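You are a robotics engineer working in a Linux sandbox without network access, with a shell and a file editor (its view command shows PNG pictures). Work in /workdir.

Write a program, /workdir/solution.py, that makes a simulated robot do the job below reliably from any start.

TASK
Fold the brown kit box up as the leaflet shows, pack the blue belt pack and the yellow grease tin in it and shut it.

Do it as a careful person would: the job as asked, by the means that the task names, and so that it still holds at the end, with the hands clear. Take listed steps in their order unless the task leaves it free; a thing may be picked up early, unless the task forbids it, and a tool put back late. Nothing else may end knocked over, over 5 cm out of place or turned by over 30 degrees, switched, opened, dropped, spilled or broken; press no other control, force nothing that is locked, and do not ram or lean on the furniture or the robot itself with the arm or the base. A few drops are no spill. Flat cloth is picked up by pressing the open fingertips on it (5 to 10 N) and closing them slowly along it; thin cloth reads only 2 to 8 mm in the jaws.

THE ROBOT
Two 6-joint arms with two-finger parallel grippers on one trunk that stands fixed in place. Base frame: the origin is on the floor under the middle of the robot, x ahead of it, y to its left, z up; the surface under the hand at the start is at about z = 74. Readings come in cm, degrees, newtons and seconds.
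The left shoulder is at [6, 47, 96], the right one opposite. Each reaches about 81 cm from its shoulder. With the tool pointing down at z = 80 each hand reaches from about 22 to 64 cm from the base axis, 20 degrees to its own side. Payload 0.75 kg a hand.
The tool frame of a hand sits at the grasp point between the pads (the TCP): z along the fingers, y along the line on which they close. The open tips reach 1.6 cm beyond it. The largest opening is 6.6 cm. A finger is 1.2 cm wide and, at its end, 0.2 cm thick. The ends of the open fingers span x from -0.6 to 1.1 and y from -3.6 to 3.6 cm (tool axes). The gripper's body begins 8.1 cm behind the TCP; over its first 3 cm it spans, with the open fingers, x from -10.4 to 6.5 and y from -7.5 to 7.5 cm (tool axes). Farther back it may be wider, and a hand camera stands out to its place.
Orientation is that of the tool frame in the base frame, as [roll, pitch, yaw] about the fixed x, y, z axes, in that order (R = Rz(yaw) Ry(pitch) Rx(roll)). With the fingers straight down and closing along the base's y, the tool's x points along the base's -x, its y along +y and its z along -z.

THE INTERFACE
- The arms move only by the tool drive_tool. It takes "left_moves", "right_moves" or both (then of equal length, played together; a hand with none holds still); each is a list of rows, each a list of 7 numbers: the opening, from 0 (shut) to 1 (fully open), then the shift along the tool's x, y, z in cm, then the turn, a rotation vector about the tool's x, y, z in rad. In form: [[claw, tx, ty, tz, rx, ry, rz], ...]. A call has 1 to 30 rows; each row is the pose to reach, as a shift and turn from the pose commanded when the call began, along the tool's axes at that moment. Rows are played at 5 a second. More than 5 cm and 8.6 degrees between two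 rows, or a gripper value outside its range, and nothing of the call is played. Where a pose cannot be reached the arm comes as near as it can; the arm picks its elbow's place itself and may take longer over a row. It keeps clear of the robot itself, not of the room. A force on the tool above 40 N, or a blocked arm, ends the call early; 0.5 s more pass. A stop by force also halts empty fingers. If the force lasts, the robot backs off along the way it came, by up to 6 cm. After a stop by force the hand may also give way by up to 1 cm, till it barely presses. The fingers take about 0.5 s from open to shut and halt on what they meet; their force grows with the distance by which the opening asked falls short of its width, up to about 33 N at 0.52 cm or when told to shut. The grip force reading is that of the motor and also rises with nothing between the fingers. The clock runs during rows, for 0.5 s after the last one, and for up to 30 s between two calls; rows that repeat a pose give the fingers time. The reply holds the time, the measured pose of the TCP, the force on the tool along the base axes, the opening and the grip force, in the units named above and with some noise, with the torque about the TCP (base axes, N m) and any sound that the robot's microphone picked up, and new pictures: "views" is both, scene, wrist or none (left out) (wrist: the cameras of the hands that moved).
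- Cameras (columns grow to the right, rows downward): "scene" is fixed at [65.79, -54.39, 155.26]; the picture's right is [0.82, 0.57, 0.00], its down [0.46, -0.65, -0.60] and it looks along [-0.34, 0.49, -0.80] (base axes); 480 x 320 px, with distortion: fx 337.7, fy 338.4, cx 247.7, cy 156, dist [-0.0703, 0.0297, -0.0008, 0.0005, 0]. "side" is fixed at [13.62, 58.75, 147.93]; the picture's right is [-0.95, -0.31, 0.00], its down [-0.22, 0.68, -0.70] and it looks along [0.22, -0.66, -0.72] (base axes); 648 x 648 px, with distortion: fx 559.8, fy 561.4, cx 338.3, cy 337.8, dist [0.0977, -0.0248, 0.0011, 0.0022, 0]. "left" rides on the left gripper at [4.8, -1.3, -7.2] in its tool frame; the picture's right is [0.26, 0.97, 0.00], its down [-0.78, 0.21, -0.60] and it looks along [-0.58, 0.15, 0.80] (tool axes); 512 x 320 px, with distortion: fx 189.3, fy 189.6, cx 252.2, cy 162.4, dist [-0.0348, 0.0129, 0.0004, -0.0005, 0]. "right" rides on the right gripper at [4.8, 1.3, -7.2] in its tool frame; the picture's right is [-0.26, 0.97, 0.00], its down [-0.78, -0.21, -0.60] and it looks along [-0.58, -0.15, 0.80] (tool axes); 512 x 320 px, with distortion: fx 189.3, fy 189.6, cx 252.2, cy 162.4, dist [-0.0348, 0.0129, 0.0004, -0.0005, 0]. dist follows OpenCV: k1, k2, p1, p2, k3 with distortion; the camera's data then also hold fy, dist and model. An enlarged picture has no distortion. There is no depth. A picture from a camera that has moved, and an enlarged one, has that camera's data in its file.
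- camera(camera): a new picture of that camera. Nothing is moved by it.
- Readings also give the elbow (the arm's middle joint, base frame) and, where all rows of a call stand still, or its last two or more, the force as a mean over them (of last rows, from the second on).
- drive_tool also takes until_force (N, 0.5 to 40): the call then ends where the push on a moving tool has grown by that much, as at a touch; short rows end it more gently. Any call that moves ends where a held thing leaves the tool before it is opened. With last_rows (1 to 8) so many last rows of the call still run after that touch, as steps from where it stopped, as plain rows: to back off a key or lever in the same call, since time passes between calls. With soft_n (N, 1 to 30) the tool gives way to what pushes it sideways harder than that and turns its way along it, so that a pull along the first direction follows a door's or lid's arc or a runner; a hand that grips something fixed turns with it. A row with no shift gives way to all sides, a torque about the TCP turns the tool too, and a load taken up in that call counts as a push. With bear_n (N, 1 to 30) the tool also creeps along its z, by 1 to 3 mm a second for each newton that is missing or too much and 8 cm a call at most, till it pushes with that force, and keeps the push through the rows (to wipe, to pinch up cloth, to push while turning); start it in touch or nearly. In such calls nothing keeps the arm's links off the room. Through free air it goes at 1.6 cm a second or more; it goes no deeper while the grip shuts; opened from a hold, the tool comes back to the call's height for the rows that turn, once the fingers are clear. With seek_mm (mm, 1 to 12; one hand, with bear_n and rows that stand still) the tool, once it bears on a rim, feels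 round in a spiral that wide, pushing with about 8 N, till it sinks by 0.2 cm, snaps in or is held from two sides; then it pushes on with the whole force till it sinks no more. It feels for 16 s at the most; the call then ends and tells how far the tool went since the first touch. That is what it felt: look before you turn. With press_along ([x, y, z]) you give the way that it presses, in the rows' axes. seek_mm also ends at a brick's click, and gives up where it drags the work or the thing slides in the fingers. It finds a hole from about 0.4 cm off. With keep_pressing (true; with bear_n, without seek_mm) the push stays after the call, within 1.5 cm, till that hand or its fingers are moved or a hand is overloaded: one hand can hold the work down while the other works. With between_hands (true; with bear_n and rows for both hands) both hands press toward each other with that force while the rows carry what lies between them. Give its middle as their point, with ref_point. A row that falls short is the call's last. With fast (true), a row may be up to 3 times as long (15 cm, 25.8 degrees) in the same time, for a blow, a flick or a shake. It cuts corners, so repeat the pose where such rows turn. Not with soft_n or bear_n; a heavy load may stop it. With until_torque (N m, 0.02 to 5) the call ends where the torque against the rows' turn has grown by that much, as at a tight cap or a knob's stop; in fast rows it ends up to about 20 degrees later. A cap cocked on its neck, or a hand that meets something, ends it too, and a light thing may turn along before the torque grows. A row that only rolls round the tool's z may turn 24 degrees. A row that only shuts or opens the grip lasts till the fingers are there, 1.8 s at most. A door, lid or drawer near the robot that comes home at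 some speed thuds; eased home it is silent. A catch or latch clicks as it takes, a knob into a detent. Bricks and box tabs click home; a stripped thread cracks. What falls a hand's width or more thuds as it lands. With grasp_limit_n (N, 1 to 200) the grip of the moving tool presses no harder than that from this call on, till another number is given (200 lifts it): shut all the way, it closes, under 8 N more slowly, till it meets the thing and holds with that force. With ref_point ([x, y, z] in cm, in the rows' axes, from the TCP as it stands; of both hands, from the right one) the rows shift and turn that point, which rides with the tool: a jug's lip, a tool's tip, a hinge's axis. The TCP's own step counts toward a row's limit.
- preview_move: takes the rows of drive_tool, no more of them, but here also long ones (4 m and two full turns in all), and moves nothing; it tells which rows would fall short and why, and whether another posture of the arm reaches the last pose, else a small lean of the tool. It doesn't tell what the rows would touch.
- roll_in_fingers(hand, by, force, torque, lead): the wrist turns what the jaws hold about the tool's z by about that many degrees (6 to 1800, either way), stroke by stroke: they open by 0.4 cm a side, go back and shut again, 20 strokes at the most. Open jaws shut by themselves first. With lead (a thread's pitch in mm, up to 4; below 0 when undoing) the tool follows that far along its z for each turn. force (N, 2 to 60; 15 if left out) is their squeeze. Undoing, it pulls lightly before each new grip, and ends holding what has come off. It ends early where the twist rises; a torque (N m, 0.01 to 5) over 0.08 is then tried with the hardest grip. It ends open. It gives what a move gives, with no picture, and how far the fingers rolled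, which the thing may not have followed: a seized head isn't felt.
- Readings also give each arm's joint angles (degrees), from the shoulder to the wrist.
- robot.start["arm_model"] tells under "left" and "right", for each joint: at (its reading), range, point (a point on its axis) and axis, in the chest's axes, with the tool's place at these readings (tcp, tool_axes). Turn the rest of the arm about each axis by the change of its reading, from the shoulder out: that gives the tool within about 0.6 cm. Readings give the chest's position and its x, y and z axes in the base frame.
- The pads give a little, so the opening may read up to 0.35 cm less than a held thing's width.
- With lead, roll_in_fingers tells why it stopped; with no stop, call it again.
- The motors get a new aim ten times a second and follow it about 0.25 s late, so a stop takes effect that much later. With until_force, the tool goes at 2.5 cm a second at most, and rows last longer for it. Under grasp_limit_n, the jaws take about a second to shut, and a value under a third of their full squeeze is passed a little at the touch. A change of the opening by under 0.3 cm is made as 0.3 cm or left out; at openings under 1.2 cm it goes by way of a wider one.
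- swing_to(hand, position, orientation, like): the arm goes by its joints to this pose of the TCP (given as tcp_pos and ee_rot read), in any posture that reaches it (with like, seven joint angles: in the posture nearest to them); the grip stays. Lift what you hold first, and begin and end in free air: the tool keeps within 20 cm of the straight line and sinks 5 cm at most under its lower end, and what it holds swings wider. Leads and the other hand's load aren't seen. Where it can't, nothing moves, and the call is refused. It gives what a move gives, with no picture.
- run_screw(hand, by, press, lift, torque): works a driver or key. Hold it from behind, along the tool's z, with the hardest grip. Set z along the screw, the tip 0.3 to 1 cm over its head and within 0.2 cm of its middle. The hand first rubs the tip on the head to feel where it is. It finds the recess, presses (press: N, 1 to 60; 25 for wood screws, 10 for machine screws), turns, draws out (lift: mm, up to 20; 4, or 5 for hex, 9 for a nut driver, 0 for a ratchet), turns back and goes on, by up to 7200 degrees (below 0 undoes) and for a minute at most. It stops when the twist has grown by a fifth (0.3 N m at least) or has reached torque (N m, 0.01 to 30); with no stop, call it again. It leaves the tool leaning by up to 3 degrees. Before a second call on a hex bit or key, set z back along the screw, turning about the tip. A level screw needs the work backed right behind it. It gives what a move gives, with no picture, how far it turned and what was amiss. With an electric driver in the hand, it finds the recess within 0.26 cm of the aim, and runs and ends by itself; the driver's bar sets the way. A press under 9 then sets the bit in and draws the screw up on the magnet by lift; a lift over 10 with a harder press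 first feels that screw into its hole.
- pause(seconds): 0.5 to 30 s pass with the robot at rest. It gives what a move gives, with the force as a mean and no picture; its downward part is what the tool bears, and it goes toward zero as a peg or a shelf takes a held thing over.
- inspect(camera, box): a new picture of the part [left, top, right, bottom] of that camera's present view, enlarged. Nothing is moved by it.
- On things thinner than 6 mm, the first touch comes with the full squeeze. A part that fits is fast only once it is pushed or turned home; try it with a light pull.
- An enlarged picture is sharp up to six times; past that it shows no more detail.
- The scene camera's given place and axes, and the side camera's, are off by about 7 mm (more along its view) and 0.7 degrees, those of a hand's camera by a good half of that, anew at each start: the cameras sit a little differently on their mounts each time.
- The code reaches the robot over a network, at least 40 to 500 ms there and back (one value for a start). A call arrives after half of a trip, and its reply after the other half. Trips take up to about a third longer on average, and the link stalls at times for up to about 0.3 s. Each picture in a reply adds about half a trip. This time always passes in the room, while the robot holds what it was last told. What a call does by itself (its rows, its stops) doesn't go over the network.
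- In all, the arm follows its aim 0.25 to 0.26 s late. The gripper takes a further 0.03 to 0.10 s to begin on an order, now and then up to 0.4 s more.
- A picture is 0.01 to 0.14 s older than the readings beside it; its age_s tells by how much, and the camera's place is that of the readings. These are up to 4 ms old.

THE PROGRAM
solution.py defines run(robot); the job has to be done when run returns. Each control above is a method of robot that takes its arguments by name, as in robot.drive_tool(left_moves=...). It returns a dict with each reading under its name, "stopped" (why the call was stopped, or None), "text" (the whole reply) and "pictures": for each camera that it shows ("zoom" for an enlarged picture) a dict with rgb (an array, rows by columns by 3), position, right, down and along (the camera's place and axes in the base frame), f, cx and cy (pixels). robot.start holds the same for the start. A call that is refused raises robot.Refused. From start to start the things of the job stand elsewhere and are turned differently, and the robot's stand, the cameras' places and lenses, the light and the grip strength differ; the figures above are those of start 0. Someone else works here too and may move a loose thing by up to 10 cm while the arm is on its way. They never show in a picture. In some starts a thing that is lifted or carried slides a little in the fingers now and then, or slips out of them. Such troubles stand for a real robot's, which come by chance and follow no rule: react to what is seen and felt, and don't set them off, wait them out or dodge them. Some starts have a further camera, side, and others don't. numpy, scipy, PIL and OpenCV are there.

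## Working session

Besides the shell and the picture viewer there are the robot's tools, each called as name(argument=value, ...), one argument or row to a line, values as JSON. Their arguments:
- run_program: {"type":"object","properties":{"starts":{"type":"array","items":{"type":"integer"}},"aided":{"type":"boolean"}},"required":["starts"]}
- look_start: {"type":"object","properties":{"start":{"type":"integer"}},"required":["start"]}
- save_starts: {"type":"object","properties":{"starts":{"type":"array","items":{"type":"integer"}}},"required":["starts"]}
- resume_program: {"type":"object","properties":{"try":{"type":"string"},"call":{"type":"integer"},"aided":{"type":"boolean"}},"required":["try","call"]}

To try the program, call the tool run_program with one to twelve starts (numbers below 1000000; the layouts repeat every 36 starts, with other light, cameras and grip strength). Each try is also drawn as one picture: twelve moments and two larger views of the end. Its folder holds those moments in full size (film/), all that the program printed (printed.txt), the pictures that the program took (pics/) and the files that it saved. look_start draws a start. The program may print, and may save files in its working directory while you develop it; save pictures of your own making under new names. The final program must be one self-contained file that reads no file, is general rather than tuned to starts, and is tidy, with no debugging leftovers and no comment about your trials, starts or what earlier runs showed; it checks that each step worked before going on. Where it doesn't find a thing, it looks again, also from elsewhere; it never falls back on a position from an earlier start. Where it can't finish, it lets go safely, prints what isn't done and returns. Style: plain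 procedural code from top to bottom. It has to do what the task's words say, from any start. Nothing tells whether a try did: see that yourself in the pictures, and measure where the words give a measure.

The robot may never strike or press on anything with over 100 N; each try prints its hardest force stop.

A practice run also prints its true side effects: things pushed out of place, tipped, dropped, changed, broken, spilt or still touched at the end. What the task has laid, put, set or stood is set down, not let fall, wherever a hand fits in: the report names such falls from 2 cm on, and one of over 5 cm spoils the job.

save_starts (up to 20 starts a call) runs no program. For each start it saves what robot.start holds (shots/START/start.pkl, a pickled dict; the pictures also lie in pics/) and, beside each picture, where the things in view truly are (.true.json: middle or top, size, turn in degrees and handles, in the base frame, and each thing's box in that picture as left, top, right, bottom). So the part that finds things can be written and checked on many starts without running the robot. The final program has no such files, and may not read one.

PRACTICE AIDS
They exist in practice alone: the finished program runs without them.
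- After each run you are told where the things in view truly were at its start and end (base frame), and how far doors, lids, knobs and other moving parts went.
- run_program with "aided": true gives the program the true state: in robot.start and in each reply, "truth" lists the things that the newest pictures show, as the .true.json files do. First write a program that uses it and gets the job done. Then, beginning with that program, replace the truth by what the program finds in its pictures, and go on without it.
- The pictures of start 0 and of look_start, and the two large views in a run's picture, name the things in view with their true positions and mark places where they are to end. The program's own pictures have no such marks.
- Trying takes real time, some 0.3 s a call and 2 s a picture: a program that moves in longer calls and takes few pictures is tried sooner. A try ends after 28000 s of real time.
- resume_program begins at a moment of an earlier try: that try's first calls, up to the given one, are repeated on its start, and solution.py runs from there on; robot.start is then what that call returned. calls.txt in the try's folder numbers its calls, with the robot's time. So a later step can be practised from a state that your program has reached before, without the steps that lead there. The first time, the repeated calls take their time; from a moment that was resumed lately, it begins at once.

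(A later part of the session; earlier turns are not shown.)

run_program(
  starts=[1016,1041,1042,1043],
)

```text
start 1016: the program ran to its end; ended at 1083 s after 406 calls; force stops 0; side effects: none; picture: runs/121_start1016/film.png
truly, at the start (base frame, cm): brown kit box middle [42.3, 4.6, 74.1], turned 9.0 degrees; blue belt pack middle [31.3, -27.8, 75.0], turned -57.0 degrees; brown kit box inside top [42.3, 4.7, 74.3], turned 9.0 degrees; yellow grease tin middle [44.2, -32.5, 75.0], turned -87.0 degrees; brown kit box left side middle [30.6, 2.7, 74.1], turned to -0.0 degrees (shut 90.0, open 0.0); brown kit box left front ear middle [32.3, -7.4, 74.1], turned to -0.0 degrees (shut 90.0, open 0.0); brown kit box left back ear middle [29.0, 12.8, 74.1], turned to 0.0 degrees (shut 90.0, open 0.0); brown kit box front wall middle [43.9, -5.7, 74.1], turned to -0.0 degrees (shut 90.0, open 0.0); brown kit box back wall middle [40.7, 14.8, 74.1], turned to -0.0 degrees (shut 90.0, open 0.0); brown kit box wall top middle [44.4, -8.6, 74.1], turned to -0.0 degrees (shut 90.0, open 0.0); brown kit box inner wall middle [44.9, -11.5, 74.1], turned to -0.0 degrees (shut 90.0, open 0.0); brown kit box left lid wing middle [28.5, 23.1, 74.1], turned to 0.0 degrees (shut 90.0, open 0.0); brown kit box lid middle [39.2, 24.4, 74.1], turned to 0.0 degrees (shut 90.0, open 0.0); brown kit box right side middle [54.0, 6.4, 74.1], turned to -0.0 degrees (shut 90.0, open 0.0); brown kit box right front ear middle [55.6, -3.7, 74.1], turned to -0.0 degrees (shut 90.0, open 0.0); brown kit box right back ear middle [52.4, 16.5, 74.1], turned to 0.0 degrees (shut 90.0, open 0.0)
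truly, at the end (base frame, cm): brown kit box middle [39.5, 0.7, 74.1], turned -12.0 degrees; blue belt pack middle [36.0, 1.5, 75.3], turned -102.0 degrees; brown kit box inside top [39.5, 0.9, 74.3], turned -12.0 degrees; yellow grease tin middle [42.7, 0.4, 75.3], turned 165.0 degrees; brown kit box left back ear middle [34.9, 9.2, 76.8], turned to 89.5 degrees (shut 90.0, open 0.0); brown kit box wall top middle [37.9, -6.5, 79.5], turned to 90.3 degrees (shut 90.0, open 0.0); brown kit box back wall middle [41.1, 8.3, 76.8], turned to 87.7 degrees (shut 90.0, open 0.0); brown kit box front wall middle [37.9, -6.8, 76.8], turned to 89.5 degrees (shut 90.0, open 0.0); brown kit box left front ear middle [31.8, -5.1, 76.8], turned to 89.6 degrees (shut 90.0, open 0.0); brown kit box inner wall middle [38.0, -6.1, 76.8], turned to 88.9 degrees (shut 90.0, open 0.0); brown kit box lid flap middle [38.1, -5.7, 76.7], turned to 85.4 degrees (shut 90.0, open 0.0); brown kit box right front ear middle [44.0, -7.8, 76.8], turned to 89.6 degrees (shut 90.0, open 0.0); brown kit box left lid wing middle [31.0, 3.0, 77.2], turned to 89.1 degrees (shut 90.0, open 0.0); brown kit box left side middle [30.5, 2.7, 76.8], turned to 89.8 degrees (shut 90.0, open 0.0); brown kit box right back ear middle [47.1, 6.6, 76.8], turned to 89.5 degrees (shut 90.0, open 0.0); brown kit box lid middle [39.6, 1.4, 79.2], turned to 94.4 degrees (shut 90.0, open 0.0)
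truly, parts that move: brown kit box left side turns from 90 (shut) to 0 (open) degrees: -0 at the start, -0 to 161.5 on the way, 89.8 at the end; brown kit box left front ear turns from 90 (shut) to 0 (open) degrees: -0 at the start, -78.9 to 172 on the way, 89.6 at the end; brown kit box left back ear turns from 90 (shut) to 0 (open) degrees: 0 at the start, -78.9 to 172 on the way, 89.5 at the end; brown kit box front wall turns from 90 (shut) to 0 (open) degrees: -0 at the start, -0.1 to 90.5 on the way, 89.5 at the end; brown kit box back wall turns from 90 (shut) to 0 (open) degrees: -0 at the start, -0.7 to 90.5 on the way, 87.7 at the end; brown kit box wall top turns from 90 (shut) to 0 (open) degrees: -0 at the start, -0 to 90.9 on the way, 90.3 at the end; brown kit box inner wall turns from 90 (shut) to 0 (open) degrees: -0 at the start, -0 to 126.9 on the way, 88.9 at the end; brown kit box left lid wing turns from 90 (shut) to 0 (open) degrees: 0 at the start, 0 to 172 on the way, 89.1 at the end
The box is folded, packed and shut.

start 1041: the program ran to its end; ended at 1103 s after 430 calls; force stops 0; side effects: none; picture: runs/121_start1041/film.png
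truly, at the start (base frame, cm): brown kit box middle [44.4, 13.8, 74.1], turned 6.0 degrees; blue belt pack middle [49.1, -22.9, 75.0], turned 117.0 degrees; brown kit box inside top [44.4, 14.0, 74.3], turned 6.0 degrees; yellow grease tin middle [61.5, -8.6, 75.0], turned -140.0 degrees; brown kit box left side middle [32.7, 12.5, 74.1], turned to -0.0 degrees (shut 90.0, open 0.0); brown kit box left back ear middle [31.6, 22.7, 74.1], turned to 0.0 degrees (shut 90.0, open 0.0); brown kit box left front ear middle [33.8, 2.3, 74.1], turned to -0.0 degrees (shut 90.0, open 0.0); brown kit box inner wall middle [46.2, -2.3, 74.1], turned to -0.0 degrees (shut 90.0, open 0.0); brown kit box wall top middle [45.9, 0.6, 74.1], turned to -0.0 degrees (shut 90.0, open 0.0); brown kit box back wall middle [43.3, 24.1, 74.1], turned to -0.0 degrees (shut 90.0, open 0.0); brown kit box front wall middle [45.5, 3.5, 74.1], turned to -0.0 degrees (shut 90.0, open 0.0); brown kit box left lid wing middle [31.5, 33.0, 74.1], turned to 0.0 degrees (shut 90.0, open 0.0); brown kit box lid middle [42.2, 33.8, 74.1], turned to 0.0 degrees (shut 90.0, open 0.0); brown kit box right side middle [56.2, 15.1, 74.1], turned to -0.0 degrees (shut 90.0, open 0.0); brown kit box right back ear middle [55.0, 25.3, 74.1], turned to 0.0 degrees (shut 90.0, open 0.0); brown kit box right front ear middle [57.3, 4.9, 74.1], turned to -0.0 degrees (shut 90.0, open 0.0)
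truly, at the end (base frame, cm): brown kit box middle [38.8, -0.9, 74.1], turned -165.0 degrees; blue belt pack middle [35.3, -2.9, 75.3], turned 105.0 degrees; brown kit box inside top [38.9, -1.1, 74.3], turned -165.0 degrees; yellow grease tin middle [41.6, -0.6, 75.3], turned -151.0 degrees; brown kit box right back ear middle [34.7, -9.6, 76.8], turned to 89.5 degrees (shut 90.0, open 0.0); brown kit box wall top middle [36.9, 6.2, 79.5], turned to 88.2 degrees (shut 90.0, open 0.0); brown kit box back wall middle [40.8, -8.4, 76.8], turned to 87.7 degrees (shut 90.0, open 0.0); brown kit box front wall middle [36.8, 6.5, 76.8], turned to 89.5 degrees (shut 90.0, open 0.0); brown kit box inner wall middle [37.0, 5.8, 76.9], turned to 91.0 degrees (shut 90.0, open 0.0); brown kit box left front ear middle [43.0, 7.8, 76.8], turned to 89.6 degrees (shut 90.0, open 0.0); brown kit box lid flap middle [37.1, 5.4, 77.0], turned to 86.5 degrees (shut 90.0, open 0.0); brown kit box right front ear middle [30.9, 4.6, 76.8], turned to 89.6 degrees (shut 90.0, open 0.0); brown kit box right lid wing middle [30.6, -3.5, 77.3], turned to 92.7 degrees (shut 90.0, open 0.0); brown kit box right side middle [30.0, -3.3, 76.8], turned to 89.5 degrees (shut 90.0, open 0.0); brown kit box lid middle [39.0, -1.6, 79.3], turned to 93.3 degrees (shut 90.0, open 0.0); brown kit box left back ear middle [46.8, -6.4, 76.8], turned to 89.5 degrees (shut 90.0, open 0.0)
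truly, parts that move: brown kit box left side turns from 90 (shut) to 0 (open) degrees: -0 at the start, -0 to 158.9 on the way, 89.7 at the end; brown kit box left back ear turns from 90 (shut) to 0 (open) degrees: 0 at the start, -71.8 to 172 on the way, 89.5 at the end; brown kit box left front ear turns from 90 (shut) to 0 (open) degrees: -0 at the start, -63 to 172 on the way, 89.6 at the end; brown kit box inner wall turns from 90 (shut) to 0 (open) degrees: -0 at the start, -0 to 137.7 on the way, 91 at the end; brown kit box wall top turns from 90 (shut) to 0 (open) degrees: -0 at the start, -0.1 to 90.1 on the way, 88.2 at the end; brown kit box back wall turns from 90 (shut) to 0 (open) degrees: -0 at the start, -1.4 to 90.5 on the way, 87.7 at the end; brown kit box front wall turns from 90 (shut) to 0 (open) degrees: -0 at the start, -0.2 to 90.7 on the way, 89.5 at the end; brown kit box left lid wing turns from 90 (shut) to 0 (open) degrees: 0 at the start, 0 to 172 on the way, 88.7 at the end
The box is folded, packed and shut.

start 1042: the program ran to its end; ended at 1020 s after 391 calls; force stops 0; side effects: none; picture: runs/121_start1042/film.png
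truly, at the start (base frame, cm): brown kit box middle [45.9, 2.6, 74.1], turned 0.0 degrees; blue belt pack middle [34.1, -30.1, 75.0], turned -52.0 degrees; brown kit box inside top [45.9, 2.7, 74.3], turned 0.0 degrees; yellow grease tin middle [47.3, -26.0, 75.0], turned 177.0 degrees; brown kit box left side middle [34.0, 2.6, 74.1], turned to -0.0 degrees (shut 90.0, open 0.0); brown kit box left back ear middle [34.1, 12.8, 74.1], turned to 0.0 degrees (shut 90.0, open 0.0); brown kit box back wall middle [45.9, 12.9, 74.1], turned to -0.0 degrees (shut 90.0, open 0.0); brown kit box left front ear middle [34.1, -7.7, 74.1], turned to -0.0 degrees (shut 90.0, open 0.0); brown kit box left lid wing middle [35.1, 23.0, 74.1], turned to 0.0 degrees (shut 90.0, open 0.0); brown kit box front wall middle [45.9, -7.8, 74.1], turned to -0.0 degrees (shut 90.0, open 0.0); brown kit box lid middle [45.9, 22.7, 74.1], turned to 0.0 degrees (shut 90.0, open 0.0); brown kit box wall top middle [45.9, -10.7, 74.1], turned to -0.0 degrees (shut 90.0, open 0.0); brown kit box inner wall middle [45.9, -13.7, 74.1], turned to -0.0 degrees (shut 90.0, open 0.0); brown kit box right side middle [57.7, 2.6, 74.1], turned to -0.0 degrees (shut 90.0, open 0.0); brown kit box right back ear middle [57.7, 12.8, 74.1], turned to 0.0 degrees (shut 90.0, open 0.0); brown kit box right front ear middle [57.7, -7.7, 74.1], turned to -0.0 degrees (shut 90.0, open 0.0)
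truly, at the end (base frame, cm): brown kit box middle [34.1, -0.2, 74.1], turned -30.0 degrees; blue belt pack middle [37.1, -2.3, 75.3], turned 61.0 degrees; brown kit box inside top [34.1, 0.0, 74.3], turned -30.0 degrees; yellow grease tin middle [31.0, 1.8, 75.3], turned -88.0 degrees; brown kit box left back ear middle [32.3, 9.3, 76.8], turned to 89.5 degrees (shut 90.0, open 0.0); brown kit box right front ear middle [35.8, -9.6, 76.8], turned to 89.6 degrees (shut 90.0, open 0.0); brown kit box wall top middle [30.4, -6.5, 79.4], turned to 92.3 degrees (shut 90.0, open 0.0); brown kit box front wall middle [30.3, -6.8, 76.8], turned to 89.5 degrees (shut 90.0, open 0.0); brown kit box inner wall middle [30.6, -6.2, 76.8], turned to 87.0 degrees (shut 90.0, open 0.0); brown kit box lid flap middle [30.8, -5.8, 76.6], turned to 85.4 degrees (shut 90.0, open 0.0); brown kit box back wall middle [37.9, 6.6, 76.8], turned to 88.1 degrees (shut 90.0, open 0.0); brown kit box left lid wing middle [26.7, 4.6, 77.1], turned to 88.8 degrees (shut 90.0, open 0.0); brown kit box left side middle [26.1, 4.4, 76.8], turned to 89.7 degrees (shut 90.0, open 0.0); brown kit box left front ear middle [25.0, -3.4, 76.8], turned to 89.6 degrees (shut 90.0, open 0.0); brown kit box right side middle [42.0, -4.7, 76.8], turned to 89.7 degrees (shut 90.0, open 0.0); brown kit box right lid wing middle [41.9, -4.1, 77.1], turned to 88.5 degrees (shut 90.0, open 0.0)
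truly, parts that move: brown kit box left side turns from 90 (shut) to 0 (open) degrees: -0 at the start, -0 to 160.8 on the way, 89.7 at the end; brown kit box left back ear turns from 90 (shut) to 0 (open) degrees: 0 at the start, -77 to 172 on the way, 89.5 at the end; brown kit box back wall turns from 90 (shut) to 0 (open) degrees: -0 at the start, -0.8 to 90.5 on the way, 88.1 at the end; brown kit box left front ear turns from 90 (shut) to 0 (open) degrees: -0 at the start, -77 to 172 on the way, 89.6 at the end; brown kit box left lid wing turns from 90 (shut) to 0 (open) degrees: 0 at the start, 0 to 172 on the way, 88.8 at the end; brown kit box front wall turns from 90 (shut) to 0 (open) degrees: -0 at the start, -0.1 to 90.6 on the way, 89.5 at the end; brown kit box lid turns from 90 (shut) to 0 (open) degrees: 0 at the start, -0.5 to 94.4 on the way, 94.4 at the end; brown kit box wall top turns from 90 (shut) to 0 (open) degrees: -0 at the start, -0.1 to 94.8 on the way, 92.3 at the end
The box is folded, packed and shut.

start 1043: the program ran to its end; ended at 1180 s after 411 calls; force stops 0; side effects: none; picture: runs/121_start1043/film.png
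truly, at the start (base frame, cm): brown kit box middle [40.9, 0.8, 74.1], turned 10.0 degrees; blue belt pack middle [34.5, -34.8, 75.0], turned -49.0 degrees; brown kit box inside top [40.8, 1.0, 74.3], turned 10.0 degrees; yellow grease tin middle [22.1, -21.3, 75.0], turned 154.0 degrees; brown kit box left side middle [29.2, -1.2, 74.1], turned to -0.0 degrees (shut 90.0, open 0.0); brown kit box back wall middle [39.1, 11.0, 74.1], turned to -0.0 degrees (shut 90.0, open 0.0); brown kit box left back ear middle [27.5, 9.0, 74.1], turned to 0.0 degrees (shut 90.0, open 0.0); brown kit box front wall middle [42.6, -9.4, 74.1], turned to -0.0 degrees (shut 90.0, open 0.0); brown kit box left front ear middle [30.9, -11.3, 74.1], turned to -0.0 degrees (shut 90.0, open 0.0); brown kit box lid middle [37.5, 20.7, 74.1], turned to 0.0 degrees (shut 90.0, open 0.0); brown kit box left lid wing middle [26.9, 19.2, 74.1], turned to 0.0 degrees (shut 90.0, open 0.0); brown kit box right side middle [52.5, 2.8, 74.1], turned to -0.0 degrees (shut 90.0, open 0.0); brown kit box wall top middle [43.1, -12.3, 74.1], turned to -0.0 degrees (shut 90.0, open 0.0); brown kit box right back ear middle [50.8, 12.9, 74.1], turned to 0.0 degrees (shut 90.0, open 0.0); brown kit box inner wall middle [43.6, -15.2, 74.1], turned to -0.0 degrees (shut 90.0, open 0.0); brown kit box right front ear middle [54.2, -7.3, 74.1], turned to -0.0 degrees (shut 90.0, open 0.0)
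truly, at the end (base frame, cm): brown kit box middle [38.9, 1.4, 74.1], turned -13.0 degrees; blue belt pack middle [35.4, 2.7, 75.3], turned 77.0 degrees; brown kit box inside top [39.0, 1.6, 74.3], turned -13.0 degrees; yellow grease tin middle [43.5, 1.0, 75.3], turned -23.0 degrees; brown kit box left back ear middle [34.4, 10.0, 76.8], turned to 89.5 degrees (shut 90.0, open 0.0); brown kit box wall top middle [37.3, -5.7, 79.4], turned to 91.3 degrees (shut 90.0, open 0.0); brown kit box back wall middle [40.6, 9.0, 76.8], turned to 87.7 degrees (shut 90.0, open 0.0); brown kit box front wall middle [37.2, -6.1, 76.8], turned to 89.5 degrees (shut 90.0, open 0.0); brown kit box inner wall middle [37.4, -5.4, 76.8], turned to 88.0 degrees (shut 90.0, open 0.0); brown kit box left front ear middle [31.2, -4.4, 76.8], turned to 89.6 degrees (shut 90.0, open 0.0); brown kit box right front ear middle [43.4, -7.1, 76.8], turned to 89.6 degrees (shut 90.0, open 0.0); brown kit box lid flap middle [37.5, -4.9, 76.7], turned to 85.5 degrees (shut 90.0, open 0.0); brown kit box left lid wing middle [30.5, 3.8, 77.2], turned to 88.5 degrees (shut 90.0, open 0.0); brown kit box left side middle [30.0, 3.4, 76.8], turned to 89.8 degrees (shut 90.0, open 0.0); brown kit box right back ear middle [46.6, 7.3, 76.8], turned to 89.5 degrees (shut 90.0, open 0.0); brown kit box lid middle [39.1, 2.1, 79.2], turned to 94.3 degrees (shut 90.0, open 0.0)
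truly, parts that move: brown kit box left side turns from 90 (shut) to 0 (open) degrees: -0 at the start, -0 to 161.7 on the way, 89.8 at the end; brown kit box back wall turns from 90 (shut) to 0 (open) degrees: -0 at the start, -1.2 to 90.6 on the way, 87.7 at the end; brown kit box left back ear turns from 90 (shut) to 0 (open) degrees: 0 at the start, -78.9 to 172 on the way, 89.5 at the end; brown kit box front wall turns from 90 (shut) to 0 (open) degrees: -0 at the start, -0.1 to 90.6 on the way, 89.5 at the end; brown kit box left front ear turns from 90 (shut) to 0 (open) degrees: -0 at the start, -78.9 to 172 on the way, 89.6 at the end; brown kit box lid turns from 90 (shut) to 0 (open) degrees: 0 at the start, -0.3 to 94.3 on the way, 94.3 at the end; brown kit box left lid wing turns from 90 (shut) to 0 (open) degrees: 0 at the start, 0 to 171 on the way, 88.5 at the end; brown kit box right side turns from 90 (shut) to 0 (open) degrees: -0 at the start, -0 to 160.2 on the way, 89.6 at the end
The box is folded, packed and shut.
```

View /workdir/runs/121_start1041/film.png

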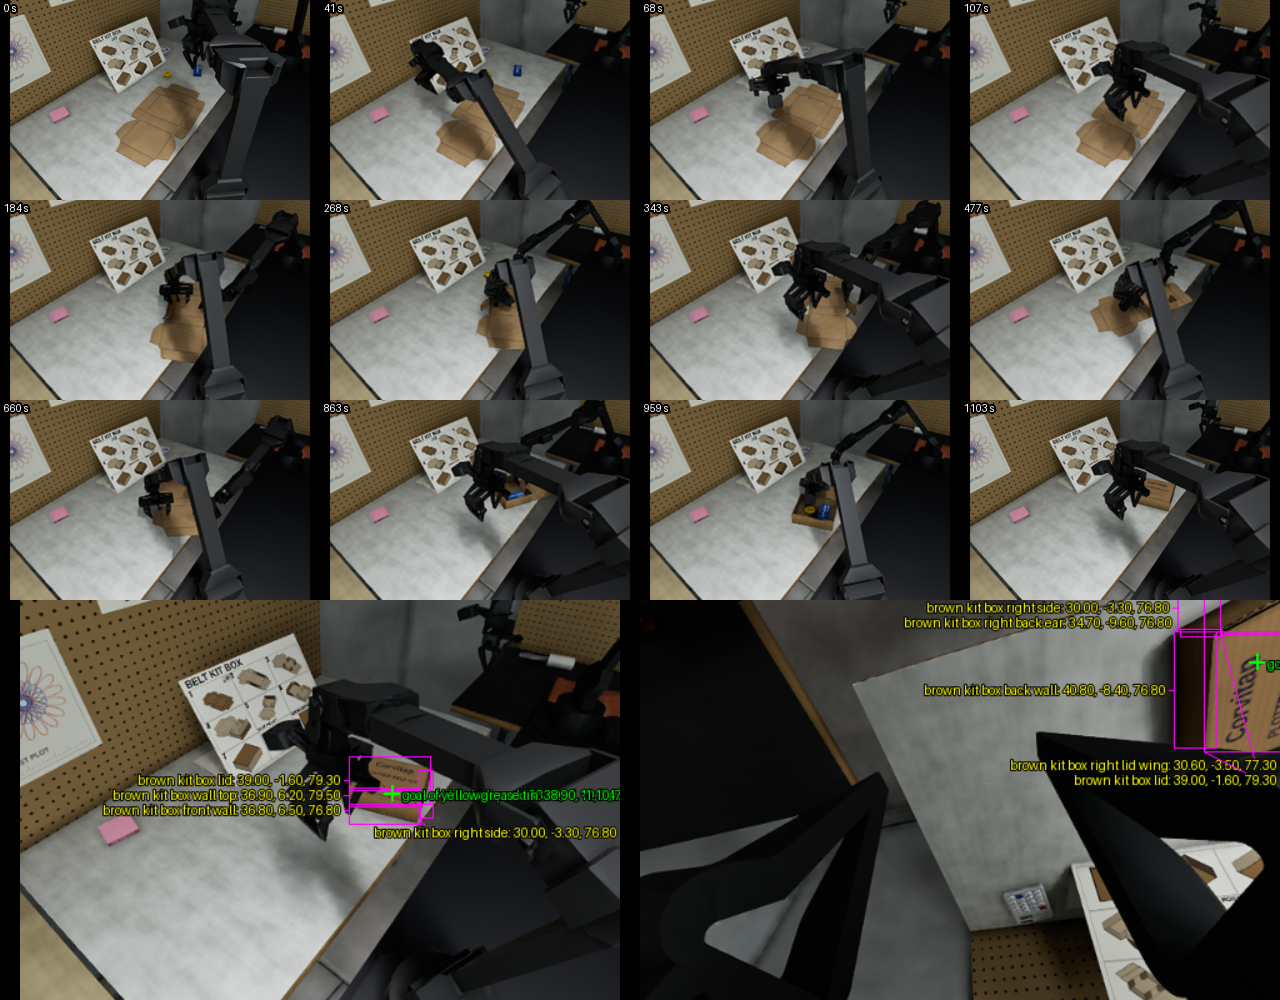

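```bash
cd /workdir; ls runs/121_start1041 runs/121_start1041/film; for s in 1016 1041 1042 1043; do cat runs/121_start$s/printed.txt; done
```

```text
runs/121_start1041:
calls.txt
film
film.png
pics
printed.txt
solution.py

runs/121_start1041/film:
00_0s.png
01_41s.png
02_68s.png
03_107s.png
04_184s.png
05_268s.png
06_343s.png
07_477s.png
08_660s.png
09_863s.png
10_959s.png
11_1103s.png
The box is folded, packed and shut.
The box is folded, packed and shut.
The box is folded, packed and shut.
The box is folded, packed and shut.
```

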